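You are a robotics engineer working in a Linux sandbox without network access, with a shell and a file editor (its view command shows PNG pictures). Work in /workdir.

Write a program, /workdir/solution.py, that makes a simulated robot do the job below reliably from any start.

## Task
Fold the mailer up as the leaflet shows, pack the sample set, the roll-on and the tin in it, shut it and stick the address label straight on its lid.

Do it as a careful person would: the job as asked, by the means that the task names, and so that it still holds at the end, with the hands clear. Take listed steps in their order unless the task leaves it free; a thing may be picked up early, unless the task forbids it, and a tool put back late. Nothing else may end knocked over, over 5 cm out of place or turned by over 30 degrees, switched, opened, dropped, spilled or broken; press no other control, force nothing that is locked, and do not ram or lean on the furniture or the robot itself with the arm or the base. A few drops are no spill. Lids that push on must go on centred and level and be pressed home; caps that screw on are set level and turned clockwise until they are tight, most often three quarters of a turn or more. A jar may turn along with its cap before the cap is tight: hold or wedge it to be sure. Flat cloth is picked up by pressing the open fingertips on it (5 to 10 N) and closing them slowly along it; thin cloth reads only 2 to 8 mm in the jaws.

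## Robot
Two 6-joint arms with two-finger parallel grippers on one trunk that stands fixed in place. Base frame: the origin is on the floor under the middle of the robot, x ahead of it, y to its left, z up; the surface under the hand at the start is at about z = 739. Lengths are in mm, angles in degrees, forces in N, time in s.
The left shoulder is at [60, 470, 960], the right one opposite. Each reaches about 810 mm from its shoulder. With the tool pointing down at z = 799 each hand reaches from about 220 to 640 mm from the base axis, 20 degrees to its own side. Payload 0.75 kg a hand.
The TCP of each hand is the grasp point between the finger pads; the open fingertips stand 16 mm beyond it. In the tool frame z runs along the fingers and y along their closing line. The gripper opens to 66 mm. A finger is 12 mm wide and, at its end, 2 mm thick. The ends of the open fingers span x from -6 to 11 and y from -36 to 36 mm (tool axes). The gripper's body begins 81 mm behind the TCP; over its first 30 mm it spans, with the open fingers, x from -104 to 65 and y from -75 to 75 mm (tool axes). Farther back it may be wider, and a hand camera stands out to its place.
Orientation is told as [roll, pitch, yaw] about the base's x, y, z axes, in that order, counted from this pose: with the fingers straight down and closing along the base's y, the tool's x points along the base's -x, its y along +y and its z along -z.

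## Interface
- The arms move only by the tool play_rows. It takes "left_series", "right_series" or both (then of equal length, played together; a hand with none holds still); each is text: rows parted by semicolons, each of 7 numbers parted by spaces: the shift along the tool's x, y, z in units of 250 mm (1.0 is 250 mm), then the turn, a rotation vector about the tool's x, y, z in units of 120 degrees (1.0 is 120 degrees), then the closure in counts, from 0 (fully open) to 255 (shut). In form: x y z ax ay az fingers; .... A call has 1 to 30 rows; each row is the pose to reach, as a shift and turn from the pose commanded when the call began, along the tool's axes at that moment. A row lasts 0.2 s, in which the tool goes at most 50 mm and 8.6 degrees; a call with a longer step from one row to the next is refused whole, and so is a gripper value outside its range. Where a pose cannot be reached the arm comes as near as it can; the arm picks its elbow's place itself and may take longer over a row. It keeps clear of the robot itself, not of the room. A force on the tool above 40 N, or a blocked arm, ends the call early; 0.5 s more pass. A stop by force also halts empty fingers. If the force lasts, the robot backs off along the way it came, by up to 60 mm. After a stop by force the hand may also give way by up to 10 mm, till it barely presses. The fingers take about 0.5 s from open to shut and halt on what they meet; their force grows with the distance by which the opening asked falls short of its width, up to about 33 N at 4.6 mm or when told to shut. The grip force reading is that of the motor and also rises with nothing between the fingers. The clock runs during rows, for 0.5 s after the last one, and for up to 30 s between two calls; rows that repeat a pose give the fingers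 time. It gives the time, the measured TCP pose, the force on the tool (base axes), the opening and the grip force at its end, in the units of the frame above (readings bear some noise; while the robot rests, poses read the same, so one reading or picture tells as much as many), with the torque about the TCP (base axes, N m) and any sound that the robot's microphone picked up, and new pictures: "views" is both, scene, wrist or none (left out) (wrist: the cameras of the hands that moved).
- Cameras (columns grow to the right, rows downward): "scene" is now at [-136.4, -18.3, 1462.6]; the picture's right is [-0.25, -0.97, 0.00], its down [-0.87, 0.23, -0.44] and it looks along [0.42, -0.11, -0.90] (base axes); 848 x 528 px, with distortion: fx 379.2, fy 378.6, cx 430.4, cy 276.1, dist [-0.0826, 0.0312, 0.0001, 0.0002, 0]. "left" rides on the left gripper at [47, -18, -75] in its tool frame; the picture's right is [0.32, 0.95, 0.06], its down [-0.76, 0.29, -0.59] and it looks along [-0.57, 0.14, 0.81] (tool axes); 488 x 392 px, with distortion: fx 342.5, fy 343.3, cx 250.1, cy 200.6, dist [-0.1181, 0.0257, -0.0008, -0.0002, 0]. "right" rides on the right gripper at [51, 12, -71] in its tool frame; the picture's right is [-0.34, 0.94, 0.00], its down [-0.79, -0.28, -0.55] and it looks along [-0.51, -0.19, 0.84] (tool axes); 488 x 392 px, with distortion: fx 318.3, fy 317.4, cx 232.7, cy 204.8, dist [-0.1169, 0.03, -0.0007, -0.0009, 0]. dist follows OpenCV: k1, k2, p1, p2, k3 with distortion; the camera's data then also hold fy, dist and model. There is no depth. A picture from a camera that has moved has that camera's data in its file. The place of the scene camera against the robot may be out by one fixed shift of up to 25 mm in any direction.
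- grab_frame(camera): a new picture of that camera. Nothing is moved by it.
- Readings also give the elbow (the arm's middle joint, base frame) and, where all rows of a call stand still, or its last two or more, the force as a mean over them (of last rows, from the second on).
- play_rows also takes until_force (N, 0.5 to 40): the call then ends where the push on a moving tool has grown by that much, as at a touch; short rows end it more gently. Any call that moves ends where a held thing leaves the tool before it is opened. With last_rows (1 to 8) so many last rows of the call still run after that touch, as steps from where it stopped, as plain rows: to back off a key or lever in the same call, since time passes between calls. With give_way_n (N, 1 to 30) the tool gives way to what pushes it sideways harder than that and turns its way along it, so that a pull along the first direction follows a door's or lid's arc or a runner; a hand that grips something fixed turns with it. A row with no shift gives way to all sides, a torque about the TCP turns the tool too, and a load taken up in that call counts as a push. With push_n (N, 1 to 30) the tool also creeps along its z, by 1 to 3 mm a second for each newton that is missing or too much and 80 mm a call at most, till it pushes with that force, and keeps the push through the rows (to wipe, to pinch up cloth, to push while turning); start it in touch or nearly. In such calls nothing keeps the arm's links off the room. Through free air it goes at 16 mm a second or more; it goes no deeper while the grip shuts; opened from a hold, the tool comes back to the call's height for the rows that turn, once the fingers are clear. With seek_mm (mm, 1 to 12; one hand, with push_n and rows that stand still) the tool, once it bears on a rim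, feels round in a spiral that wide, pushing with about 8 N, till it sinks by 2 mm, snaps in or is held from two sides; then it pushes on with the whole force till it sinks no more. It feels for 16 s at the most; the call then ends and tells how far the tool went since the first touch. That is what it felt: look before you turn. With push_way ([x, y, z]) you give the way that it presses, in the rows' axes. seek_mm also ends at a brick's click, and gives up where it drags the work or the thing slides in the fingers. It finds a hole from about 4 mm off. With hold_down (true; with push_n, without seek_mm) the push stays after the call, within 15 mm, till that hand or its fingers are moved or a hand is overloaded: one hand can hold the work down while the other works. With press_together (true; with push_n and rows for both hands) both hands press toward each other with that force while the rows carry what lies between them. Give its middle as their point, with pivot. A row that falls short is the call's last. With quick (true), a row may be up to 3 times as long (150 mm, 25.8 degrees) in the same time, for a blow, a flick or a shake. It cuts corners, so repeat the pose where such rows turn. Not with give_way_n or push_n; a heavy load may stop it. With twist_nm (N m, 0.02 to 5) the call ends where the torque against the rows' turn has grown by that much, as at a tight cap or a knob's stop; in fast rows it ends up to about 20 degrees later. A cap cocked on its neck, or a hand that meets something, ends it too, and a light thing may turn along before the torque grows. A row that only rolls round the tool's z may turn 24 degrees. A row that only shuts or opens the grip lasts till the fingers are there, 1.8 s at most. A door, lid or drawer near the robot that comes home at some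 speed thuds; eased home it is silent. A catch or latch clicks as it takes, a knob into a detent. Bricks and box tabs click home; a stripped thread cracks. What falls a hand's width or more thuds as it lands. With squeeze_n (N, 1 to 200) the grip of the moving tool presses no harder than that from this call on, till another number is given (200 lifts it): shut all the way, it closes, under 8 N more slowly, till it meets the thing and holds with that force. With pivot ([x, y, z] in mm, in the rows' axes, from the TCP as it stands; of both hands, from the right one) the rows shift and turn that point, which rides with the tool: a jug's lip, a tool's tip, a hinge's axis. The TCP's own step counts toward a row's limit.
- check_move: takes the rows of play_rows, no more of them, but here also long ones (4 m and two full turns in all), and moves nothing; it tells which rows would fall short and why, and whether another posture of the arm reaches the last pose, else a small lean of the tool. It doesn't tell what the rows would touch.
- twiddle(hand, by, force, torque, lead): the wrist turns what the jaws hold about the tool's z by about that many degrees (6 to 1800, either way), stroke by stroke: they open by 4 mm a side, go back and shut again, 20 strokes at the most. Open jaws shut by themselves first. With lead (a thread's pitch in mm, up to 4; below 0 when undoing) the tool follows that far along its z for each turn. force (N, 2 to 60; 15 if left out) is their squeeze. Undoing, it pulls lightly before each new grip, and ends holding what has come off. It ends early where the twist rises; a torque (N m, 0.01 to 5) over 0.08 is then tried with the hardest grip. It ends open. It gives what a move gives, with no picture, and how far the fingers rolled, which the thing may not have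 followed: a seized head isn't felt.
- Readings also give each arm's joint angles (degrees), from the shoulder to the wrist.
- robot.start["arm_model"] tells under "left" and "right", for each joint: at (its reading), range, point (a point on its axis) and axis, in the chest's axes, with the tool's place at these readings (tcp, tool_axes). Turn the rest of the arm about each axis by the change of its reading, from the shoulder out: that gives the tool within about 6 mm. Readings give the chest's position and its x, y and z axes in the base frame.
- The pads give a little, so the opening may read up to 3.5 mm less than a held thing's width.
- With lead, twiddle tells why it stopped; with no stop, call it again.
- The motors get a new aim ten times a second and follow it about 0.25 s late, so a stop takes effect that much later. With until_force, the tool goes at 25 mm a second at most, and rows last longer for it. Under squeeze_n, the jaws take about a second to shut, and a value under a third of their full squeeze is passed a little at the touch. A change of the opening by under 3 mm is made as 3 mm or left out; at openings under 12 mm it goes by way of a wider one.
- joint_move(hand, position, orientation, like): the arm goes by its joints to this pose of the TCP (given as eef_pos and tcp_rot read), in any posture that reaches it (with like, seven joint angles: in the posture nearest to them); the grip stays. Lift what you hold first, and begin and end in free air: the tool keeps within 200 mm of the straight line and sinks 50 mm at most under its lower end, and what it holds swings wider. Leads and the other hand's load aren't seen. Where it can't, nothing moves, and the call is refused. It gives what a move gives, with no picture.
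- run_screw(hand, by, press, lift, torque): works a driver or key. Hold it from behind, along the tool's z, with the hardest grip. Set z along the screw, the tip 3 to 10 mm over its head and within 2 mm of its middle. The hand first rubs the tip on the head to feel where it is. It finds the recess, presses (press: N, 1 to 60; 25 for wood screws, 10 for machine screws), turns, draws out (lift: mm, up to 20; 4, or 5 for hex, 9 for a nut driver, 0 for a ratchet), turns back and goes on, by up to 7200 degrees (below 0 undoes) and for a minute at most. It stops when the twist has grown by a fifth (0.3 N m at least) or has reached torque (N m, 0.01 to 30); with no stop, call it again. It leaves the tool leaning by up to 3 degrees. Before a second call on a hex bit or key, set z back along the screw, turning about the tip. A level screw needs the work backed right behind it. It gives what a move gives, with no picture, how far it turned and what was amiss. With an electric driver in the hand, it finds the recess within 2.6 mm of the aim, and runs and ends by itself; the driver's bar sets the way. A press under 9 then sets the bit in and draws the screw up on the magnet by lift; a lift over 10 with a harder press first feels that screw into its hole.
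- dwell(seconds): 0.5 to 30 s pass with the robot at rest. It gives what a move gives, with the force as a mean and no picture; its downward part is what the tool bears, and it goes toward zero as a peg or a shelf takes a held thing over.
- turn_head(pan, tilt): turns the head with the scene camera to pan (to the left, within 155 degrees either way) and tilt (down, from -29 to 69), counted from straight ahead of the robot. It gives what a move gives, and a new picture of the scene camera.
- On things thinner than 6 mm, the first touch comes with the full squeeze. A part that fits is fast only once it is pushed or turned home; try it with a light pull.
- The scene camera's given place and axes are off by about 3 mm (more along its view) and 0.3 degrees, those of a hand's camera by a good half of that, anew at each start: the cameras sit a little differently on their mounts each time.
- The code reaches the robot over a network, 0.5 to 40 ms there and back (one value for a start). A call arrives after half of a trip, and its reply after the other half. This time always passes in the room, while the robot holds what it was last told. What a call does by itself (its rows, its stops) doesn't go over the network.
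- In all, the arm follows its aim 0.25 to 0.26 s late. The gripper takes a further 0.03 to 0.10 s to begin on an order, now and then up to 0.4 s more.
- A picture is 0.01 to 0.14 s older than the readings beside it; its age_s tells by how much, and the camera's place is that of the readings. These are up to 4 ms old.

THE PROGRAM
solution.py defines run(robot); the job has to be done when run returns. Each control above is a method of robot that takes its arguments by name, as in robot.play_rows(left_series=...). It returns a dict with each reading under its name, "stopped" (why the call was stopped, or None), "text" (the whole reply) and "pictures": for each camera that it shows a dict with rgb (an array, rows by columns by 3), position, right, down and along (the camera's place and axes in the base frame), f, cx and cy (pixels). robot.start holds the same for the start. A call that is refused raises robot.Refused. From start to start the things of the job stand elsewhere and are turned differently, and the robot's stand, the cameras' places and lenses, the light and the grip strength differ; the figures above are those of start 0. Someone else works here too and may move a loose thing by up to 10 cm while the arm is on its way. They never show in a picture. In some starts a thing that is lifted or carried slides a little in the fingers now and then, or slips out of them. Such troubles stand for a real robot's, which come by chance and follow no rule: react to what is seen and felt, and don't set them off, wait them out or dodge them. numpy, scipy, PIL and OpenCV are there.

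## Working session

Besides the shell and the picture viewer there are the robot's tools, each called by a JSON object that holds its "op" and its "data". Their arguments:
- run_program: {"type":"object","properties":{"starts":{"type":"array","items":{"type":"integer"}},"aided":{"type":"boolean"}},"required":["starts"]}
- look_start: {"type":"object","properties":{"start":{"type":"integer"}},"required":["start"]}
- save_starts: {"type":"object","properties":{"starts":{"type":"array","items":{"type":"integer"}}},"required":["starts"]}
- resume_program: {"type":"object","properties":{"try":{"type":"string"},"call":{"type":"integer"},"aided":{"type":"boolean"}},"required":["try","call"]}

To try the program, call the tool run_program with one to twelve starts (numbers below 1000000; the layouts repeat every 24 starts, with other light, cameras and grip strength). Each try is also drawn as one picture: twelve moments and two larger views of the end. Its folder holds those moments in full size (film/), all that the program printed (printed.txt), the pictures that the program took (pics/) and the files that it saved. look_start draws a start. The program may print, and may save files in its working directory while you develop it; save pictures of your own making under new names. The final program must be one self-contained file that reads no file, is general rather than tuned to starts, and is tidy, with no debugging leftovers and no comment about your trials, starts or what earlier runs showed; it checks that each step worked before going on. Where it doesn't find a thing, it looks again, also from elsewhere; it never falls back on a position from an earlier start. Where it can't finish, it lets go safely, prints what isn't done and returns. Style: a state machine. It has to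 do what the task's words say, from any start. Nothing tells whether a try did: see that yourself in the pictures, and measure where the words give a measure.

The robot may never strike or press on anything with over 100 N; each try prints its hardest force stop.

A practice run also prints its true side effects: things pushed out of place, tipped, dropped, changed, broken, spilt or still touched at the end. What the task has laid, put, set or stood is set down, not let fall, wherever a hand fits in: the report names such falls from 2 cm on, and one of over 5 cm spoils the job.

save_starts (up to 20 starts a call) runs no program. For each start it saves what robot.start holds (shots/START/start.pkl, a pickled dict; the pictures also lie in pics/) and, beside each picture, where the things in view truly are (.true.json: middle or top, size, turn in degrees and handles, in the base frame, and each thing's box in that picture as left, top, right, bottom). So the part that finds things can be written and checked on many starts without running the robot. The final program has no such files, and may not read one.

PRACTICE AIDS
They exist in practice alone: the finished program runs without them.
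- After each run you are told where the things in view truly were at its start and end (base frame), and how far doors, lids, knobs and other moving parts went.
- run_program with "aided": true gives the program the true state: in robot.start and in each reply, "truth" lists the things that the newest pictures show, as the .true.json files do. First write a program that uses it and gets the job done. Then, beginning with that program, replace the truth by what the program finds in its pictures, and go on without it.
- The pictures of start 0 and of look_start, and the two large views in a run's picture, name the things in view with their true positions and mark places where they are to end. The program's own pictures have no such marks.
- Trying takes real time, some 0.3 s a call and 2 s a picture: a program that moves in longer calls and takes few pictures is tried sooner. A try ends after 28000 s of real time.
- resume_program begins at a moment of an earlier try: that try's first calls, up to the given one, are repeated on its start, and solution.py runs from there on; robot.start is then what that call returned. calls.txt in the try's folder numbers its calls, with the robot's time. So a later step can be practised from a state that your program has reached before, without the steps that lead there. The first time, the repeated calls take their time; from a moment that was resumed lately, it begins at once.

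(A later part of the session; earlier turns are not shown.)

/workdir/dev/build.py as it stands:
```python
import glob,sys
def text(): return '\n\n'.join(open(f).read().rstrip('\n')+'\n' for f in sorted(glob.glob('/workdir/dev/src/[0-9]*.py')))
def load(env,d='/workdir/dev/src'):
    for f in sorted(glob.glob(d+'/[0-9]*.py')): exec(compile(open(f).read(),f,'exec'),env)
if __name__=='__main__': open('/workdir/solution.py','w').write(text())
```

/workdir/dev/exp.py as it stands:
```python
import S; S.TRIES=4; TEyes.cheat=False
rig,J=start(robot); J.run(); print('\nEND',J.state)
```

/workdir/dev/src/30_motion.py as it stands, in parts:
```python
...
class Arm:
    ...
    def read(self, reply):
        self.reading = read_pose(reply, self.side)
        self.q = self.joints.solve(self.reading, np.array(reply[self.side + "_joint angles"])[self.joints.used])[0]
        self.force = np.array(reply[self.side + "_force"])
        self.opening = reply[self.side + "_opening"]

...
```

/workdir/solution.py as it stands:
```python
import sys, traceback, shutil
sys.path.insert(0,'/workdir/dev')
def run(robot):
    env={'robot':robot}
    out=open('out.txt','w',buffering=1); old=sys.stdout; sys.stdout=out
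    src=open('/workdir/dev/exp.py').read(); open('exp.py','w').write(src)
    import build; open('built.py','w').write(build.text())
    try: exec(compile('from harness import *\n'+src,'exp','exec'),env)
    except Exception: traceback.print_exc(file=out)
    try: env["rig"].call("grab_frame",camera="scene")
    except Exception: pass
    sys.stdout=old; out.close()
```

```bash
cd /workdir/dev; ./fin 088; for d in ../runs/088_*; do echo == $d; grep -a -E "[A-Z_]+: |END|Traceback|sights" $d/out.txt | sed -E 's/.*(\b[A-Z_]{4,}: .*)/\1/' | cut -c1-150 | tr '\n' ';'; echo; grep -a -E "^# (seek|[0-9]+_(left|right)) " $d/out.txt | awk '{printf "%s ", $NF}'; echo; done
```

```text
088_start101 (379 -22 y-2) lwt:94 liw:86 riw:86 s(4,-52,10 y2 t0) r(3,5,10 y0 t0) t(1,56,12 y66 t0) a(3,-18,72 y1 t2) thuds 0 stops 0
088_start102 (375 -20 y-1) lwt:93 liw:86 llw:93 rwt:94 riw:86 s(2,-50,10 y1 t0) r(1,3,10 y3 t0) t(3,53,10 y51 t0) a(2,-16,72 y1 t2) thuds 0 stops 0
088_start226 (383 -19 y-1) lwt:93 liw:86 llw:93 rwt:94 riw:86 rlw:94 s(3,56,12 y0 t0) r(1,1,10 y0 t0) t(2,-53,10 y-69 t0) a(1,-14,72 y0 t2) thuds 0 stops 0
088_start235 (374 -20 y0) lwt:94 liw:86 riw:86 s(2,-4,10 y1 t0) r(2,-58,10 y1 t0) t(1,55,12 y10 t0) a(1,-13,72 y0 t2) thuds 0 stops 0
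088_start244 (379 -24 y-2) lwt:94 liw:86 llw:94 riw:86 s(1,-48,10 y0 t0) r(1,6,10 y0 t0) t(1,53,10 y-6 t0) a(1,-15,72 y0 t2) thuds 0 stops 0
088_start287 (374 -9 y-1) liw:86 rwt:94 riw:86 s(3,-48,10 y0 t0) r(1,4,10 y0 t0) t(3,57,10 y-19 t0) a(2,-18,72 y1 t2) thuds 0 stops 0
088_start291 (378 -24 y-3) lwt:93 liw:86 rwt:93 riw:86 s(3,55,10 y0 t0) r(2,2,10 y0 t0) t(3,-51,10 y-7 t0) a(3,-16,72 y1 t2) thuds 0 stops 0
088_start307 (346 -114 y-27) fw:0 bw:-0 lid:-0 tf:-0 low:-0 lwt:0 liw:0 lfe:-0 lbe:0 llw:0 row:-0 rwt:0 riw:0 rfe:-0 rbe:0 rlw:0 s(151,271,8 y72 t0) r(4,323,8 y34 t0) t(-140,220,8 y19 t0) a(237,-225,76 y29 t0) thuds 0 stops 0
== ../runs/088_start101
# sights left 11;# sights right 11;LAY_OUT: the tin is not between the fingers;# seek tin (212 293 y0) ERR 0,0,0LAY_OUT: the tin does not lie where it was;END State.DONE;
0,2,0 0,1,1 -1,2,0 0,-1,0 -1,1,0 -1,2,0 -2,1,0 -1,1,1 0,1,0 tin was 0,-1,0 1,-1,-1 -1,0,0 -1,1,0 -1,1,0 -1,1,0 -1,0,0 -1,1,1 -1,0,0 0,1,0 -1,0,0 0,-1,0 0,0,0 -1,-1,0 
== ../runs/088_start102
# sights left 11;# sights right 11;END State.DONE;
0,-2,-1 0,0,-1 0,-1,0 -2,0,0 0,0,-1 1,0,0 2,0,0 2,1,0 -1,0,0 -1,0,0 2,0,0 -1,-1,0 1,0,0 -1,0,0 -1,-1,0 1,-1,0 0,-1,0 0,0,-1 0,0,-1 -1,0,0 0,-1,0 0,-1,-2 
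== ../runs/088_start226
# sights left 11;# sights right 11;END State.DONE;
0,3,0 2,1,0 -1,3,0 1,-3,-1 -1,2,0 -1,1,0 -1,1,0 0,1,0 1,-3,-1 1,-3,-1 -1,1,0 -1,1,0 0,1,0 -1,1,0 -1,2,0 0,1,0 -1,-14,0 -1,2,0 -1,1,0 1,-2,-1 -2,-1,0 0,0,-1 
== ../runs/088_start235
# sights left 11;# sights right 11;END State.DONE;
1,1,0 0,2,1 0,1,0 1,-2,0 -3,-1,0 -1,-1,0 -1,-2,0 -1,0,0 1,-2,0 1,-2,0 0,0,0 0,-1,0 -1,0,0 1,0,0 0,-2,-3 0,-1,0 -1,-1,0 0,-1,0 -1,0,-1 1,-2,0 2,-1,-1 0,-2,0 
== ../runs/088_start244
# sights left 11;# sights right 11;LAY_OUT: the roll-on is not between the fingers;END State.DONE;
-3,0,0 -3,0,0 -4,-2,0 3,2,0 -3,1,1 -4,0,0 -3,2,0 -2,-1,0 -3,0,0 3,2,0 2,2,-1 -4,-1,0 -1,1,0 -4,3,0 -1,0,0 0,0,0 -3,2,0 -1,0,0 0,1,1 -1,0,1 3,2,0 2,0,0 0,0,0 
== ../runs/088_start287
# sights left 11;# sights right 11;END State.DONE;
0,0,0 0,1,-1 -2,-1,0 -1,-1,0 -1,0,-1 0,0,0 0,0,0 0,0,0 0,-1,0 1,0,0 0,-1,0 0,0,0 0,1,0 0,0,0 0,0,0 0,0,0 0,0,0 -1,1,0 0,0,0 0,0,0 0,-1,0 -1,0,0 -1,0,0 -1,-2,-1 
== ../runs/088_start291
# sights left 11;# sights right 11;END State.DONE;
-1,-1,1 -1,0,0 -1,-1,0 -1,3,-1 -1,1,0 0,2,0 0,0,0 -1,1,0 1,0,0 0,1,0 -1,3,-1 -1,3,-1 -1,1,0 0,2,0 0,0,0 -1,2,0 0,1,0 0,2,0 0,-10,1 0,1,0 0,1,1 -1,3,-1 -1,1,-1 0,0,-1 
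== ../runs/088_start307
# sights left 5MEASURE: the left camera's views of the blank do not agree;# sights left 4MEASURE: the left camera's views of the blank do not agree;# sights left 4MEASURE: the left camera's views of the blank do not agree;# sights left 6MEASURE: the left camera's views of the blank do not agree;END State.GIVE_UP;
```

```bash
cd /workdir/dev; grep -a -B2 -E "ERR (-1,-14,0|0,-10,1)" ../runs/088_start2{26,91}/out.txt | cut -c1-200; python3 build.py; cp ../solution.py solution_089.py; python3 -m pyflakes ../solution.py 2>&1 | head; python3 -c "import ast;ast.parse(open('/workdir/solution.py').read())"; wc -l ../solution.py
```

```text
../runs/088_start226/out.txt-  505 843s look_inside:251  [L lag 0,-1,3 F 4,-8,0 o66]
../runs/088_start226/out.txt-# 508 look_inside:252 (386 -15 y0) lwt:93 liw:86 rwt:94 ERR -1,1,0 lwt-7 liw+8 rwt-8
../runs/088_start226/out.txt:# 510_left sample set (388 27 y0) ERR -1,-14,0
--
../runs/088_start291/out.txt-  524 874s look_inside:251  [L lag 1,1,4 F 4,-8,0 o66]
../runs/088_start291/out.txt-# 527 look_inside:252 (385 -20 y-1) lwt:94 liw:86 rwt:93 ERR 0,0,0 lwt-8 liw+8 rwt-7
../runs/088_start291/out.txt:# 529_left sample set (387 25 y0) ERR 0,-10,1
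python3.13: No module named pyflakes
2458 ../solution.py
```

{"op": "run_program", "data": {"starts": [120,121,122,123,124,125,126,127,128,129,130,131]}}

```text
start 120: the program ran to its end; ended at 1067 s after 647 calls; force stops 0; side effects: none; picture: runs/089_start120/film.png
truly, at the start (base frame, mm): mailer middle [309.0, -64.0, 741.0], turned -104.0 degrees; sample set middle [464.0, 198.0, 747.0], turned 57.0 degrees; mailer inside top [313.0, -65.0, 742.0], turned -104.0 degrees; roll-on middle [317.0, 266.0, 748.0], turned -45.0 degrees; tin middle [563.0, 298.0, 747.0], turned 45.0 degrees; address label middle [395.0, -345.0, 815.0], turned -109.0 degrees; mailer left inner wall middle [359.0, 141.0, 741.0], turned to 0.0 degrees (shut 90.0, open 0.0); mailer left wall top middle [350.0, 104.0, 741.0], turned to 0.0 degrees (shut 90.0, open 0.0); mailer left outer wall middle [341.0, 66.0, 741.0], turned to -0.0 degrees (shut 90.0, open 0.0); mailer left front ear middle [247.0, 76.0, 741.0], turned to -0.0 degrees (shut 90.0, open 0.0); mailer left back ear middle [428.0, 32.0, 741.0], turned to 0.0 degrees (shut 90.0, open 0.0); mailer right outer wall middle [277.0, -194.0, 741.0], turned to -0.0 degrees (shut 90.0, open 0.0); mailer right front ear middle [189.0, -159.0, 741.0], turned to -0.0 degrees (shut 90.0, open 0.0); mailer front wall middle [217.0, -41.0, 741.0], turned to 0.0 degrees (shut 90.0, open 0.0); mailer right wall top middle [268.0, -232.0, 741.0], turned to 0.0 degrees (shut 90.0, open 0.0); mailer right back ear middle [370.0, -204.0, 741.0], turned to 0.0 degrees (shut 90.0, open 0.0)
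truly, at the end (base frame, mm): address label middle [382.0, -32.0, 811.0], turned -90.0 degrees; label feeder middle [436.0, -359.0, 777.0], turned -109.0 degrees; mailer right wall top middle [382.0, -113.0, 812.0], turned to 93.2 degrees (shut 90.0, open 0.0); mailer left wall top middle [379.0, 77.0, 812.0], turned to 93.1 degrees (shut 90.0, open 0.0); mailer right outer wall middle [382.0, -117.0, 777.0], turned to 89.6 degrees (shut 90.0, open 0.0); mailer left outer wall middle [379.0, 80.0, 777.0], turned to 89.6 degrees (shut 90.0, open 0.0); mailer right inner wall middle [382.0, -110.0, 776.0], turned to 86.3 degrees (shut 90.0, open 0.0); mailer left lid wing middle [380.0, 68.0, 783.0], turned to 92.2 degrees (shut 90.0, open 0.0); mailer left inner wall middle [379.0, 73.0, 776.0], turned to 86.3 degrees (shut 90.0, open 0.0); mailer lid middle [381.0, -18.0, 809.0], turned to 91.4 degrees (shut 90.0, open 0.0); mailer front wall middle [321.0, -19.0, 776.0], turned to 89.4 degrees (shut 90.0, open 0.0); mailer tuck flap middle [324.0, -19.0, 775.0], turned to 88.2 degrees (shut 90.0, open 0.0); mailer back wall middle [439.0, -17.0, 776.0], turned to 90.9 degrees (shut 90.0, open 0.0); face cloth middle [332.0, -625.0, 765.0], its own corners [[304.0, -567.0, 744.0], [364.0, -664.0, 747.0], [397.0, -727.0, 744.0], [369.0, -579.0, 776.0]], 23% lying open
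truly, parts that move: mailer left inner wall turns from 90 (shut) to 0 (open) degrees: 0 at the start, 0 to 110.3 on the way, 86.3 at the end; mailer left wall top turns from 90 (shut) to 0 (open) degrees: 0 at the start, 0 to 94.1 on the way, 93.1 at the end; mailer left outer wall turns from 90 (shut) to 0 (open) degrees: -0 at the start, -0 to 90.3 on the way, 89.6 at the end; mailer left front ear turns from 90 (shut) to 0 (open) degrees: -0 at the start, -23.8 to 145.4 on the way, 89.5 at the end; mailer left back ear turns from 90 (shut) to 0 (open) degrees: 0 at the start, 0 to 145.2 on the way, 89.5 at the end; mailer right outer wall turns from 90 (shut) to 0 (open) degrees: -0 at the start, -0.1 to 90.3 on the way, 89.6 at the end; mailer right front ear turns from 90 (shut) to 0 (open) degrees: -0 at the start, -23.8 to 145.7 on the way, 89.5 at the end; mailer front wall turns from 90 (shut) to 0 (open) degrees: 0 at the start, 0 to 146.6 on the way, 89.4 at the end

start 121: the program ran to its end; ended at 1089 s after 646 calls; force stops 0; side effects: none; picture: runs/089_start121/film.png
truly, at the start (base frame, mm): mailer middle [313.0, -30.0, 736.0], turned -92.0 degrees; sample set middle [516.0, 222.0, 742.0], turned 88.0 degrees; mailer inside top [317.0, -30.0, 737.0], turned -92.0 degrees; roll-on middle [388.0, 293.0, 743.0], turned -89.0 degrees; tin middle [230.0, 226.0, 742.0], turned -37.0 degrees; address label middle [429.0, -353.0, 809.0], turned -64.0 degrees; mailer left inner wall middle [320.0, 181.0, 736.0], turned to 0.0 degrees (shut 90.0, open 0.0); mailer left wall top middle [319.0, 143.0, 736.0], turned to 0.0 degrees (shut 90.0, open 0.0); mailer left outer wall middle [317.0, 104.0, 736.0], turned to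 -0.0 degrees (shut 90.0, open 0.0); mailer left back ear middle [410.0, 88.0, 736.0], turned to 0.0 degrees (shut 90.0, open 0.0); mailer left front ear middle [224.0, 94.0, 736.0], turned to -0.0 degrees (shut 90.0, open 0.0); mailer front wall middle [219.0, -27.0, 736.0], turned to 0.0 degrees (shut 90.0, open 0.0); mailer left lid wing middle [504.0, 77.0, 736.0], turned to 0.0 degrees (shut 90.0, open 0.0); mailer right outer wall middle [308.0, -164.0, 736.0], turned to -0.0 degrees (shut 90.0, open 0.0); mailer right front ear middle [215.0, -148.0, 736.0], turned to -0.0 degrees (shut 90.0, open 0.0); mailer back wall middle [407.0, -33.0, 736.0], turned to -0.0 degrees (shut 90.0, open 0.0)
truly, at the end (base frame, mm): address label middle [385.0, -36.0, 806.0], turned -91.0 degrees; label feeder middle [468.0, -335.0, 772.0], turned -64.0 degrees; mailer right wall top middle [382.0, -116.0, 806.0], turned to 93.4 degrees (shut 90.0, open 0.0); mailer left wall top middle [382.0, 74.0, 806.0], turned to 93.6 degrees (shut 90.0, open 0.0); mailer right outer wall middle [382.0, -120.0, 771.0], turned to 89.6 degrees (shut 90.0, open 0.0); mailer left outer wall middle [382.0, 77.0, 771.0], turned to 89.6 degrees (shut 90.0, open 0.0); mailer right inner wall middle [382.0, -113.0, 771.0], turned to 86.0 degrees (shut 90.0, open 0.0); mailer left inner wall middle [382.0, 70.0, 771.0], turned to 85.8 degrees (shut 90.0, open 0.0); mailer lid middle [382.0, -21.0, 804.0], turned to 91.3 degrees (shut 90.0, open 0.0); mailer front wall middle [323.0, -21.0, 771.0], turned to 89.3 degrees (shut 90.0, open 0.0); mailer tuck flap middle [326.0, -21.0, 770.0], turned to 88.4 degrees (shut 90.0, open 0.0); mailer back wall middle [440.0, -22.0, 771.0], turned to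 91.0 degrees (shut 90.0, open 0.0); face cloth middle [365.0, -628.0, 760.0], its own corners [[338.0, -570.0, 739.0], [398.0, -667.0, 741.0], [431.0, -731.0, 739.0], [403.0, -582.0, 770.0]], 23% lying open
truly, parts that move: mailer left inner wall turns from 90 (shut) to 0 (open) degrees: 0 at the start, 0 to 110.2 on the way, 85.8 at the end; mailer left wall top turns from 90 (shut) to 0 (open) degrees: 0 at the start, 0 to 94.1 on the way, 93.6 at the end; mailer left outer wall turns from 90 (shut) to 0 (open) degrees: -0 at the start, -0.1 to 90.4 on the way, 89.6 at the end; mailer left back ear turns from 90 (shut) to 0 (open) degrees: 0 at the start, 0 to 148.3 on the way, 89.5 at the end; mailer left front ear turns from 90 (shut) to 0 (open) degrees: -0 at the start, -23.4 to 143.3 on the way, 89.5 at the end; mailer front wall turns from 90 (shut) to 0 (open) degrees: 0 at the start, 0 to 146.5 on the way, 89.3 at the end; mailer left lid wing turns from 90 (shut) to 0 (open) degrees: 0 at the start, -1.4 to 155.8 on the way, 92.7 at the end; mailer right outer wall turns from 90 (shut) to 0 (open) degrees: -0 at the start, -0 to 90.4 on the way, 89.6 at the end

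start 122: the program ran to its end; ended at 1169 s after 681 calls; force stops 0; side effects: none; picture: runs/089_start122/film.png
truly, at the start (base frame, mm): mailer middle [315.0, -145.0, 733.0], turned -105.0 degrees; sample set middle [534.0, 1.0, 740.0], turned -124.0 degrees; mailer inside top [319.0, -146.0, 735.0], turned -105.0 degrees; roll-on middle [581.0, 124.0, 740.0], turned -154.0 degrees; tin middle [327.0, 152.0, 739.0], turned 53.0 degrees; address label middle [487.0, -443.0, 807.0], turned -127.0 degrees; mailer left inner wall middle [369.0, 59.0, 733.0], turned to 0.0 degrees (shut 90.0, open 0.0); mailer left wall top middle [360.0, 22.0, 733.0], turned to -0.0 degrees (shut 90.0, open 0.0); mailer right back ear middle [374.0, -286.0, 733.0], turned to 0.0 degrees (shut 90.0, open 0.0); mailer left outer wall middle [349.0, -15.0, 733.0], turned to 0.0 degrees (shut 90.0, open 0.0); mailer right lid wing middle [467.0, -303.0, 733.0], turned to 0.0 degrees (shut 90.0, open 0.0); mailer back wall middle [406.0, -169.0, 733.0], turned to -0.0 degrees (shut 90.0, open 0.0); mailer left back ear middle [436.0, -52.0, 733.0], turned to 0.0 degrees (shut 90.0, open 0.0); mailer lid middle [496.0, -193.0, 733.0], turned to 0.0 degrees (shut 90.0, open 0.0); mailer right outer wall middle [280.0, -274.0, 733.0], turned to 0.0 degrees (shut 90.0, open 0.0); mailer left front ear middle [256.0, -4.0, 733.0], turned to 0.0 degrees (shut 90.0, open 0.0)
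truly, at the end (base frame, mm): address label middle [377.0, -36.0, 804.0], turned -88.0 degrees; mailer right wall top middle [375.0, -114.0, 804.0], turned to 93.5 degrees (shut 90.0, open 0.0); mailer left wall top middle [374.0, 77.0, 804.0], turned to 93.6 degrees (shut 90.0, open 0.0); mailer right outer wall middle [375.0, -117.0, 769.0], turned to 89.6 degrees (shut 90.0, open 0.0); mailer right inner wall middle [375.0, -110.0, 769.0], turned to 85.9 degrees (shut 90.0, open 0.0); mailer left outer wall middle [374.0, 80.0, 769.0], turned to 89.6 degrees (shut 90.0, open 0.0); mailer left lid wing middle [376.0, 69.0, 776.0], turned to 89.4 degrees (shut 90.0, open 0.0); mailer left inner wall middle [374.0, 73.0, 769.0], turned to 85.8 degrees (shut 90.0, open 0.0); label feeder middle [521.0, -469.0, 769.0], turned -127.0 degrees; mailer lid middle [375.0, -18.0, 802.0], turned to 91.3 degrees (shut 90.0, open 0.0); mailer front wall middle [315.0, -19.0, 769.0], turned to 89.3 degrees (shut 90.0, open 0.0); mailer tuck flap middle [318.0, -19.0, 768.0], turned to 88.3 degrees (shut 90.0, open 0.0); mailer back wall middle [433.0, -18.0, 769.0], turned to 91.0 degrees (shut 90.0, open 0.0)
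truly, parts that move: mailer left inner wall turns from 90 (shut) to 0 (open) degrees: 0 at the start, 0 to 109.9 on the way, 85.8 at the end; mailer left wall top turns from 90 (shut) to 0 (open) degrees: -0 at the start, -0 to 94.3 on the way, 93.6 at the end; mailer right back ear turns from 90 (shut) to 0 (open) degrees: 0 at the start, 0 to 148.9 on the way, 89.5 at the end; mailer left outer wall turns from 90 (shut) to 0 (open) degrees: 0 at the start, 0 to 90.3 on the way, 89.6 at the end; mailer right lid wing turns from 90 (shut) to 0 (open) degrees: 0 at the start, -0.6 to 153.4 on the way, 90.5 at the end; mailer back wall turns from 90 (shut) to 0 (open) degrees: -0 at the start, -0 to 91.2 on the way, 91 at the end; mailer left back ear turns from 90 (shut) to 0 (open) degrees: 0 at the start, 0 to 143.5 on the way, 89.5 at the end; mailer lid turns from 90 (shut) to 0 (open) degrees: 0 at the start, -1.4 to 91.4 on the way, 91.3 at the end

start 123: the program ran to its end; ended at 1161 s after 695 calls; force stops 0; side effects: none; picture: runs/089_start123/film.png
truly, at the start (base frame, mm): mailer middle [299.0, -94.0, 739.0], turned -110.0 degrees; sample set middle [258.0, 148.0, 745.0], turned -150.0 degrees; mailer inside top [303.0, -95.0, 740.0], turned -110.0 degrees; roll-on middle [559.0, 128.0, 745.0], turned 41.0 degrees; tin middle [407.0, 166.0, 745.0], turned 37.0 degrees; address label middle [394.0, -421.0, 812.0], turned -113.0 degrees; mailer right back ear middle [345.0, -240.0, 739.0], turned to 0.0 degrees (shut 90.0, open 0.0); mailer back wall middle [388.0, -126.0, 739.0], turned to -0.0 degrees (shut 90.0, open 0.0); mailer right lid wing middle [437.0, -264.0, 739.0], turned to 0.0 degrees (shut 90.0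, open 0.0); mailer lid middle [475.0, -158.0, 739.0], turned to -0.0 degrees (shut 90.0, open 0.0); mailer right outer wall middle [253.0, -220.0, 739.0], turned to -0.0 degrees (shut 90.0, open 0.0); mailer right wall top middle [240.0, -257.0, 739.0], turned to 0.0 degrees (shut 90.0, open 0.0); mailer left front ear middle [253.0, 52.0, 739.0], turned to -0.0 degrees (shut 90.0, open 0.0); mailer right inner wall middle [227.0, -293.0, 739.0], turned to 0.0 degrees (shut 90.0, open 0.0); mailer left wall top middle [358.0, 69.0, 739.0], turned to 0.0 degrees (shut 90.0, open 0.0); mailer left inner wall middle [371.0, 105.0, 739.0], turned to 0.0 degrees (shut 90.0, open 0.0)
truly, at the end (base frame, mm): address label middle [380.0, -34.0, 809.0], turned -90.0 degrees; mailer left wall top middle [380.0, 77.0, 810.0], turned to 93.1 degrees (shut 90.0, open 0.0); mailer right wall top middle [378.0, -113.0, 810.0], turned to 93.2 degrees (shut 90.0, open 0.0); label feeder middle [433.0, -438.0, 775.0], turned -113.0 degrees; mailer left outer wall middle [380.0, 81.0, 774.0], turned to 89.6 degrees (shut 90.0, open 0.0); mailer right outer wall middle [378.0, -116.0, 774.0], turned to 89.6 degrees (shut 90.0, open 0.0); mailer left lid wing middle [381.0, 68.0, 781.0], turned to 92.7 degrees (shut 90.0, open 0.0); mailer left inner wall middle [380.0, 73.0, 774.0], turned to 86.3 degrees (shut 90.0, open 0.0); mailer right inner wall middle [378.0, -109.0, 774.0], turned to 86.2 degrees (shut 90.0, open 0.0); mailer lid middle [379.0, -18.0, 807.0], turned to 91.3 degrees (shut 90.0, open 0.0); mailer front wall middle [320.0, -17.0, 774.0], turned to 89.3 degrees (shut 90.0, open 0.0); mailer tuck flap middle [323.0, -17.0, 773.0], turned to 88.4 degrees (shut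 90.0, open 0.0); mailer back wall middle [437.0, -19.0, 774.0], turned to 91.1 degrees (shut 90.0, open 0.0); mailer leaflet middle [734.0, -119.0, 870.0], turned -93.0 degrees
truly, parts that move: mailer right back ear turns from 90 (shut) to 0 (open) degrees: 0 at the start, 0 to 147.5 on the way, 89.5 at the end; mailer back wall turns from 90 (shut) to 0 (open) degrees: -0 at the start, -0 to 91.1 on the way, 91.1 at the end; mailer right lid wing turns from 90 (shut) to 0 (open) degrees: 0 at the start, -0.4 to 151.5 on the way, 89.2 at the end; mailer lid turns from 90 (shut) to 0 (open) degrees: -0 at the start, -1.4 to 91.3 on the way, 91.3 at the end; mailer right outer wall turns from 90 (shut) to 0 (open) degrees: -0 at the start, -0.1 to 90.3 on the way, 89.6 at the end; mailer right wall top turns from 90 (shut) to 0 (open) degrees: 0 at the start, 0 to 98.4 on the way, 93.2 at the end; mailer left front ear turns from 90 (shut) to 0 (open) degrees: -0 at the start, -24.6 to 144.4 on the way, 89.5 at the end; mailer right inner wall turns from 90 (shut) to 0 (open) degrees: 0 at the start, 0 to 110.2 on the way, 86.2 at the end

start 124: the program ran to its end; ended at 1091 s after 649 calls; force stops 0; side effects: none; picture: runs/089_start124/film.png
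truly, at the start (base frame, mm): mailer middle [293.0, -57.0, 733.0], turned -77.0 degrees; sample set middle [572.0, 235.0, 739.0], turned 12.0 degrees; mailer inside top [297.0, -56.0, 734.0], turned -77.0 degrees; roll-on middle [450.0, 205.0, 739.0], turned -68.0 degrees; tin middle [287.0, 223.0, 739.0], turned -86.0 degrees; address label middle [467.0, -391.0, 807.0], turned -63.0 degrees; mailer left back ear middle [358.0, 82.0, 733.0], turned to 0.0 degrees (shut 90.0, open 0.0); mailer left lid wing middle [452.0, 95.0, 733.0], turned to 0.0 degrees (shut 90.0, open 0.0); mailer left inner wall middle [247.0, 149.0, 733.0], turned to 0.0 degrees (shut 90.0, open 0.0); mailer left wall top middle [256.0, 112.0, 733.0], turned to 0.0 degrees (shut 90.0, open 0.0); mailer right outer wall middle [322.0, -187.0, 733.0], turned to -0.0 degrees (shut 90.0, open 0.0); mailer left outer wall middle [264.0, 74.0, 733.0], turned to -0.0 degrees (shut 90.0, open 0.0); mailer right back ear middle [410.0, -155.0, 733.0], turned to 0.0 degrees (shut 90.0, open 0.0); mailer right wall top middle [331.0, -225.0, 733.0], turned to 0.0 degrees (shut 90.0, open 0.0); mailer back wall middle [386.0, -36.0, 733.0], turned to -0.0 degrees (shut 90.0, open 0.0); mailer right front ear middle [229.0, -195.0, 733.0], turned to -0.0 degrees (shut 90.0, open 0.0)
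truly, at the end (base frame, mm): address label middle [382.0, -28.0, 804.0], turned -91.0 degrees; mailer left wall top middle [381.0, 82.0, 804.0], turned to 93.6 degrees (shut 90.0, open 0.0); mailer right wall top middle [377.0, -108.0, 804.0], turned to 92.7 degrees (shut 90.0, open 0.0); label feeder middle [505.0, -371.0, 769.0], turned -63.0 degrees; mailer left outer wall middle [381.0, 86.0, 769.0], turned to 89.6 degrees (shut 90.0, open 0.0); mailer right outer wall middle [376.0, -111.0, 769.0], turned to 89.6 degrees (shut 90.0, open 0.0); mailer left lid wing middle [382.0, 74.0, 775.0], turned to 89.3 degrees (shut 90.0, open 0.0); mailer left inner wall middle [381.0, 78.0, 769.0], turned to 85.8 degrees (shut 90.0, open 0.0); mailer right inner wall middle [377.0, -104.0, 769.0], turned to 86.7 degrees (shut 90.0, open 0.0); mailer lid middle [379.0, -13.0, 802.0], turned to 91.3 degrees (shut 90.0, open 0.0); mailer front wall middle [319.0, -11.0, 768.0], turned to 89.3 degrees (shut 90.0, open 0.0); mailer tuck flap middle [322.0, -12.0, 767.0], turned to 88.3 degrees (shut 90.0, open 0.0); mailer back wall middle [437.0, -14.0, 769.0], turned to 91.0 degrees (shut 90.0, open 0.0); face cloth middle [340.0, -669.0, 758.0], its own corners [[315.0, -609.0, 736.0], [370.0, -710.0, 739.0], [399.0, -776.0, 736.0], [380.0, -626.0, 768.0]], 23% lying open
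truly, parts that move: mailer left back ear turns from 90 (shut) to 0 (open) degrees: 0 at the start, 0 to 145.5 on the way, 89.5 at the end; mailer left lid wing turns from 90 (shut) to 0 (open) degrees: 0 at the start, 0 to 153.1 on the way, 89.3 at the end; mailer left inner wall turns from 90 (shut) to 0 (open) degrees: 0 at the start, 0 to 110.3 on the way, 85.8 at the end; mailer left wall top turns from 90 (shut) to 0 (open) degrees: 0 at the start, 0 to 94.4 on the way, 93.6 at the end; mailer right outer wall turns from 90 (shut) to 0 (open) degrees: -0 at the start, -0.1 to 90.3 on the way, 89.6 at the end; mailer left outer wall turns from 90 (shut) to 0 (open) degrees: -0 at the start, -0 to 90.3 on the way, 89.6 at the end; mailer right back ear turns from 90 (shut) to 0 (open) degrees: 0 at the start, 0 to 149 on the way, 89.5 at the end; mailer right wall top turns from 90 (shut) to 0 (open) degrees: 0 at the start, 0 to 94.2 on the way, 92.7 at the end

start 125: the program ran to its end; ended at 1231 s after 759 calls; force stops 0; side effects: none; picture: runs/089_start125/film.png
truly, at the start (base frame, mm): mailer middle [307.0, 11.0, 747.0], turned -60.0 degrees; sample set middle [546.0, 281.0, 753.0], turned 144.0 degrees; mailer inside top [311.0, 13.0, 748.0], turned -60.0 degrees; roll-on middle [366.0, 305.0, 753.0], turned 157.0 degrees; tin middle [291.0, 273.0, 754.0], turned -107.0 degrees; address label middle [414.0, -347.0, 820.0], turned -95.0 degrees; mailer right outer wall middle [374.0, -105.0, 747.0], turned to -0.0 degrees (shut 90.0, open 0.0); mailer right front ear middle [287.0, -141.0, 747.0], turned to -0.0 degrees (shut 90.0, open 0.0); mailer right wall top middle [394.0, -139.0, 747.0], turned to 0.0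 degrees (shut 90.0, open 0.0); mailer right inner wall middle [413.0, -172.0, 747.0], turned to 0.0 degrees (shut 90.0, open 0.0); mailer right back ear middle [449.0, -48.0, 747.0], turned to 0.0 degrees (shut 90.0, open 0.0); mailer front wall middle [226.0, -36.0, 747.0], turned to 0.0 degrees (shut 90.0, open 0.0); mailer left back ear middle [328.0, 162.0, 747.0], turned to 0.0 degrees (shut 90.0, open 0.0); mailer back wall middle [389.0, 58.0, 747.0], turned to -0.0 degrees (shut 90.0, open 0.0); mailer left outer wall middle [241.0, 127.0, 747.0], turned to -0.0 degrees (shut 90.0, open 0.0); mailer left wall top middle [221.0, 161.0, 747.0], turned to 0.0 degrees (shut 90.0, open 0.0)
truly, at the end (base frame, mm): mailer middle [399.0, -13.0, 747.0], turned -78.0 degrees; sample set middle [405.0, -60.0, 756.0], turned 11.0 degrees; roll-on middle [395.0, -5.0, 756.0], turned -169.0 degrees; tin middle [385.0, 49.0, 757.0], turned -178.0 degrees; address label middle [414.0, -347.0, 820.0], turned -95.0 degrees; label feeder middle [457.0, -351.0, 783.0], turned -95.0 degrees; mailer left lid wing middle [377.0, 72.0, 828.0], turned to 89.0 degrees (shut 90.0, open 0.0); mailer left wall top middle [380.0, 80.0, 818.0], turned to 90.5 degrees (shut 90.0, open 0.0); mailer right lid wing middle [412.0, -98.0, 828.0], turned to 91.9 degrees (shut 90.0, open 0.0); mailer right wall top middle [418.0, -106.0, 817.0], turned to 92.7 degrees (shut 90.0, open 0.0); mailer left outer wall middle [380.0, 84.0, 782.0], turned to 89.6 degrees (shut 90.0, open 0.0); mailer left inner wall middle [381.0, 77.0, 783.0], turned to 88.9 degrees (shut 90.0, open 0.0); mailer right outer wall middle [419.0, -109.0, 782.0], turned to 89.6 degrees (shut 90.0, open 0.0); mailer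 tuck flap middle [334.0, -26.0, 870.0], turned to 56.8 degrees (shut 90.0, open 0.0); mailer lid middle [410.0, -11.0, 850.0], turned to 54.8 degrees (shut 90.0, open 0.0); mailer front wall middle [342.0, -25.0, 782.0], turned to 90.6 degrees (shut 90.0, open 0.0)
truly, parts that move: mailer right outer wall turns from 90 (shut) to 0 (open) degrees: -0 at the start, -0.1 to 90.3 on the way, 89.6 at the end; mailer right front ear turns from 90 (shut) to 0 (open) degrees: -0 at the start, -26.4 to 144.9 on the way, 89.5 at the end; mailer right wall top turns from 90 (shut) to 0 (open) degrees: 0 at the start, 0 to 98.1 on the way, 92.7 at the end; mailer right inner wall turns from 90 (shut) to 0 (open) degrees: 0 at the start, 0 to 110.6 on the way, 86.7 at the end; mailer right back ear turns from 90 (shut) to 0 (open) degrees: 0 at the start, 0 to 146.4 on the way, 89.5 at the end; mailer front wall turns from 90 (shut) to 0 (open) degrees: 0 at the start, 0 to 147.5 on the way, 90.6 at the end; mailer left back ear turns from 90 (shut) to 0 (open) degrees: 0 at the start, 0 to 148.7 on the way, 89.5 at the end; mailer back wall turns from 90 (shut) to 0 (open) degrees: -0 at the start, -0 to 91.1 on the way, 90.9 at the end
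SHUT: the lid stands at 56 degrees
SHUT: the lid stands at 53 degrees
SHUT: the lid stands at 54 degrees
SHUT: the lid stands at 54 degrees
SHUT: the lid stands at 54 degrees
SHUT: the lid stands at 53 degrees
Not done: shutting the lid, sticking the label on

start 126: the program ran to its end; ended at 1105 s after 665 calls; force stops 0; side effects: none; picture: runs/089_start126/film.png
truly, at the start (base frame, mm): mailer middle [319.0, -123.0, 739.0], turned -93.0 degrees; sample set middle [458.0, 139.0, 745.0], turned 5.0 degrees; mailer inside top [323.0, -123.0, 740.0], turned -93.0 degrees; roll-on middle [575.0, 141.0, 745.0], turned -42.0 degrees; tin middle [327.0, 273.0, 745.0], turned 152.0 degrees; address label middle [470.0, -358.0, 813.0], turned -128.0 degrees; mailer left inner wall middle [331.0, 88.0, 739.0], turned to 0.0 degrees (shut 90.0, open 0.0); mailer left wall top middle [329.0, 50.0, 739.0], turned to 0.0 degrees (shut 90.0, open 0.0); mailer left outer wall middle [326.0, 11.0, 739.0], turned to -0.0 degrees (shut 90.0, open 0.0); mailer left back ear middle [419.0, -7.0, 739.0], turned to 0.0 degrees (shut 90.0, open 0.0); mailer left front ear middle [233.0, 4.0, 739.0], turned to -0.0 degrees (shut 90.0, open 0.0); mailer back wall middle [413.0, -128.0, 739.0], turned to -0.0 degrees (shut 90.0, open 0.0); mailer right outer wall middle [311.0, -256.0, 739.0], turned to -0.0 degrees (shut 90.0, open 0.0); mailer front wall middle [225.0, -117.0, 739.0], turned to 0.0 degrees (shut 90.0, open 0.0); mailer right back ear middle [405.0, -249.0, 739.0], turned to 0.0 degrees (shut 90.0, open 0.0); mailer right front ear middle [219.0, -239.0, 739.0], turned to -0.0 degrees (shut 90.0, open 0.0)
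truly, at the end (base frame, mm): address label middle [375.0, -36.0, 810.0], turned -90.0 degrees; mailer right wall top middle [370.0, -112.0, 810.0], turned to 93.0 degrees (shut 90.0, open 0.0); mailer left wall top middle [373.0, 79.0, 810.0], turned to 93.5 degrees (shut 90.0, open 0.0); label feeder middle [504.0, -384.0, 775.0], turned -128.0 degrees; mailer right outer wall middle [370.0, -115.0, 775.0], turned to 89.6 degrees (shut 90.0, open 0.0); mailer left outer wall middle [373.0, 82.0, 775.0], turned to 89.6 degrees (shut 90.0, open 0.0); mailer right inner wall middle [370.0, -108.0, 774.0], turned to 86.4 degrees (shut 90.0, open 0.0); mailer left lid wing middle [374.0, 69.0, 781.0], turned to 92.0 degrees (shut 90.0, open 0.0); mailer left inner wall middle [373.0, 75.0, 774.0], turned to 85.9 degrees (shut 90.0, open 0.0); mailer lid middle [372.0, -17.0, 807.0], turned to 91.3 degrees (shut 90.0, open 0.0); mailer front wall middle [312.0, -15.0, 774.0], turned to 89.3 degrees (shut 90.0, open 0.0); mailer tuck flap middle [315.0, -16.0, 773.0], turned to 88.4 degrees (shut 90.0, open 0.0); mailer back wall middle [430.0, -18.0, 774.0], turned to 91.0 degrees (shut 90.0, open 0.0); face cloth middle [320.0, -663.0, 763.0], its own corners [[297.0, -603.0, 742.0], [349.0, -705.0, 745.0], [376.0, -771.0, 742.0], [361.0, -621.0, 774.0]], 23% lying open
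truly, parts that move: mailer left inner wall turns from 90 (shut) to 0 (open) degrees: 0 at the start, 0 to 110.4 on the way, 85.9 at the end; mailer left wall top turns from 90 (shut) to 0 (open) degrees: 0 at the start, 0 to 94.5 on the way, 93.5 at the end; mailer left outer wall turns from 90 (shut) to 0 (open) degrees: -0 at the start, -0 to 90.3 on the way, 89.6 at the end; mailer left back ear turns from 90 (shut) to 0 (open) degrees: 0 at the start, 0 to 145.9 on the way, 89.5 at the end; mailer left front ear turns from 90 (shut) to 0 (open) degrees: -0 at the start, -27.5 to 143 on the way, 89.5 at the end; mailer back wall turns from 90 (shut) to 0 (open) degrees: -0 at the start, -0 to 91.1 on the way, 91 at the end; mailer right outer wall turns from 90 (shut) to 0 (open) degrees: -0 at the start, -0 to 90.3 on the way, 89.6 at the end; mailer front wall turns from 90 (shut) to 0 (open) degrees: 0 at the start, 0 to 147.9 on the way, 89.3 at the end
START_FRONT_WALL: the front wall stands at 8 degrees

start 127: the program ran to its end; ended at 1120 s after 657 calls; force stops 0; side effects: none; picture: runs/089_start127/film.png
truly, at the start (base frame, mm): mailer middle [302.0, -187.0, 735.0], turned -69.0 degrees; sample set middle [472.0, 148.0, 741.0], turned 94.0 degrees; mailer inside top [306.0, -185.0, 736.0], turned -69.0 degrees; roll-on middle [600.0, 120.0, 741.0], turned 126.0 degrees; tin middle [365.0, 51.0, 741.0], turned -89.0 degrees; address label middle [470.0, -497.0, 808.0], turned -65.0 degrees; label feeder middle [509.0, -479.0, 771.0], turned -65.0 degrees; mailer right inner wall middle [376.0, -384.0, 735.0], turned to 0.0 degrees (shut 90.0, open 0.0); mailer right wall top middle [363.0, -348.0, 735.0],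 turned to 0.0 degrees (shut 90.0, open 0.0); mailer right outer wall middle [349.0, -312.0, 735.0], turned to -0.0 degrees (shut 90.0, open 0.0); mailer right back ear middle [432.0, -267.0, 735.0], turned to 0.0 degrees (shut 90.0, open 0.0); mailer left back ear middle [346.0, -40.0, 735.0], turned to 0.0 degrees (shut 90.0, open 0.0); mailer left inner wall middle [228.0, 11.0, 735.0], turned to 0.0 degrees (shut 90.0, open 0.0); mailer left lid wing middle [438.0, -14.0, 735.0], turned to 0.0 degrees (shut 90.0, open 0.0); mailer left wall top middle [241.0, -25.0, 735.0], turned to 0.0 degrees (shut 90.0, open 0.0); mailer left outer wall middle [255.0, -61.0, 735.0], turned to -0.0 degrees (shut 90.0, open 0.0)
truly, at the end (base frame, mm): address label middle [375.0, -34.0, 805.0], turned -90.0 degrees; mailer right wall top middle [372.0, -112.0, 805.0], turned to 93.6 degrees (shut 90.0, open 0.0); mailer left wall top middle [373.0, 79.0, 805.0], turned to 93.9 degrees (shut 90.0, open 0.0); mailer right outer wall middle [372.0, -115.0, 770.0], turned to 89.6 degrees (shut 90.0, open 0.0); mailer left outer wall middle [373.0, 82.0, 770.0], turned to 89.6 degrees (shut 90.0, open 0.0); mailer right inner wall middle [372.0, -108.0, 770.0], turned to 85.8 degrees (shut 90.0, open 0.0); mailer left lid wing middle [374.0, 69.0, 777.0], turned to 92.5 degrees (shut 90.0, open 0.0); mailer left inner wall middle [373.0, 75.0, 770.0], turned to 85.5 degrees (shut 90.0, open 0.0); label feeder middle [509.0, -479.0, 771.0], turned -65.0 degrees; mailer lid middle [372.0, -17.0, 803.0], turned to 91.2 degrees (shut 90.0, open 0.0); mailer front wall middle [313.0, -16.0, 770.0], turned to 89.3 degrees (shut 90.0, open 0.0); mailer tuck flap middle [316.0, -16.0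, 769.0], turned to 88.4 degrees (shut 90.0, open 0.0); mailer back wall middle [431.0, -17.0, 770.0], turned to 91.1 degrees (shut 90.0, open 0.0); mailer leaflet middle [746.0, -136.0, 866.0], turned -95.0 degrees
truly, parts that move: mailer right inner wall turns from 90 (shut) to 0 (open) degrees: 0 at the start, 0 to 110.5 on the way, 85.8 at the end; mailer right wall top turns from 90 (shut) to 0 (open) degrees: 0 at the start, 0 to 97.7 on the way, 93.6 at the end; mailer right outer wall turns from 90 (shut) to 0 (open) degrees: -0 at the start, -0.1 to 90.3 on the way, 89.6 at the end; mailer right back ear turns from 90 (shut) to 0 (open) degrees: 0 at the start, 0 to 148.6 on the way, 89.5 at the end; mailer left back ear turns from 90 (shut) to 0 (open) degrees: 0 at the start, 0 to 144.2 on the way, 89.5 at the end; mailer left inner wall turns from 90 (shut) to 0 (open) degrees: 0 at the start, 0 to 110.5 on the way, 85.5 at the end; mailer left lid wing turns from 90 (shut) to 0 (open) degrees: 0 at the start, 0 to 155.6 on the way, 92.5 at the end; mailer left wall top turns from 90 (shut) to 0 (open) degrees: 0 at the start, 0 to 94.8 on the way, 93.9 at the end

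start 128: the program ran to its end; ended at 1072 s after 629 calls; force stops 0; side effects: none; picture: runs/089_start128/film.png
truly, at the start (base frame, mm): mailer middle [284.0, -26.0, 748.0], turned -94.0 degrees; sample set middle [412.0, 245.0, 755.0], turned 113.0 degrees; mailer inside top [288.0, -26.0, 750.0], turned -94.0 degrees; roll-on middle [555.0, 265.0, 755.0], turned -30.0 degrees; tin middle [284.0, 276.0, 755.0], turned 27.0 degrees; address label middle [416.0, -389.0, 822.0], turned -81.0 degrees; mailer right back ear middle [367.0, -154.0, 748.0], turned to 0.0 degrees (shut 90.0, open 0.0); mailer right outer wall middle [274.0, -159.0, 748.0], turned to -0.0 degrees (shut 90.0, open 0.0); mailer right wall top middle [271.0, -198.0, 748.0], turned to 0.0 degrees (shut 90.0, open 0.0); mailer back wall middle [378.0, -33.0, 748.0], turned to -0.0 degrees (shut 90.0, open 0.0); mailer right inner wall middle [268.0, -236.0, 748.0], turned to 0.0 degrees (shut 90.0, open 0.0); mailer right lid wing middle [462.0, -153.0, 748.0], turned to 0.0 degrees (shut 90.0, open 0.0); mailer lid middle [471.0, -40.0, 748.0], turned to -0.0 degrees (shut 90.0, open 0.0); mailer front wall middle [190.0, -19.0, 748.0], turned to 0.0 degrees (shut 90.0, open 0.0); mailer left inner wall middle [299.0, 185.0, 748.0], turned to 0.0 degrees (shut 90.0, open 0.0); mailer left wall top middle [297.0, 147.0, 748.0], turned to 0.0 degrees (shut 90.0, open 0.0)
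truly, at the end (base frame, mm): address label middle [379.0, -30.0, 819.0], turned -90.0 degrees; label feeder middle [459.0, -383.0, 784.0], turned -81.0 degrees; mailer right wall top middle [375.0, -108.0, 819.0], turned to 93.1 degrees (shut 90.0, open 0.0); mailer left wall top middle [379.0, 83.0, 819.0], turned to 93.1 degrees (shut 90.0, open 0.0); mailer right outer wall middle [375.0, -111.0, 784.0], turned to 89.6 degrees (shut 90.0, open 0.0); mailer left outer wall middle [379.0, 86.0, 784.0], turned to 89.6 degrees (shut 90.0, open 0.0); mailer right inner wall middle [375.0, -104.0, 784.0], turned to 86.4 degrees (shut 90.0, open 0.0); mailer left inner wall middle [379.0, 79.0, 784.0], turned to 86.3 degrees (shut 90.0, open 0.0); mailer lid middle [377.0, -12.0, 817.0], turned to 91.3 degrees (shut 90.0, open 0.0); mailer front wall middle [318.0, -11.0, 783.0], turned to 89.3 degrees (shut 90.0, open 0.0); mailer tuck flap middle [321.0, -11.0, 782.0], turned to 88.4 degrees (shut 90.0, open 0.0); mailer back wall middle [435.0, -14.0, 784.0], turned to 91.0 degrees (shut 90.0, open 0.0); face cloth middle [270.0, -636.0, 773.0], its own corners [[249.0, -575.0, 751.0], [298.0, -678.0, 754.0], [324.0, -745.0, 752.0], [313.0, -594.0, 783.0]], 23% lying open
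truly, parts that move: mailer right back ear turns from 90 (shut) to 0 (open) degrees: 0 at the start, 0 to 148.5 on the way, 89.5 at the end; mailer right outer wall turns from 90 (shut) to 0 (open) degrees: -0 at the start, -0.1 to 90.4 on the way, 89.6 at the end; mailer right wall top turns from 90 (shut) to 0 (open) degrees: 0 at the start, 0 to 98.8 on the way, 93.1 at the end; mailer back wall turns from 90 (shut) to 0 (open) degrees: -0 at the start, -0 to 91.1 on the way, 91 at the end; mailer right inner wall turns from 90 (shut) to 0 (open) degrees: 0 at the start, -0.1 to 109.9 on the way, 86.4 at the end; mailer right lid wing turns from 90 (shut) to 0 (open) degrees: 0 at the start, -0.1 to 157.9 on the way, 93.8 at the end; mailer lid turns from 90 (shut) to 0 (open) degrees: -0 at the start, -2.8 to 91.3 on the way, 91.3 at the end; mailer front wall turns from 90 (shut) to 0 (open) degrees: 0 at the start, 0 to 147.7 on the way, 89.3 at the end

start 129: the program ran to its end; ended at 1119 s after 659 calls; force stops 0; side effects: none; picture: runs/089_start129/film.png
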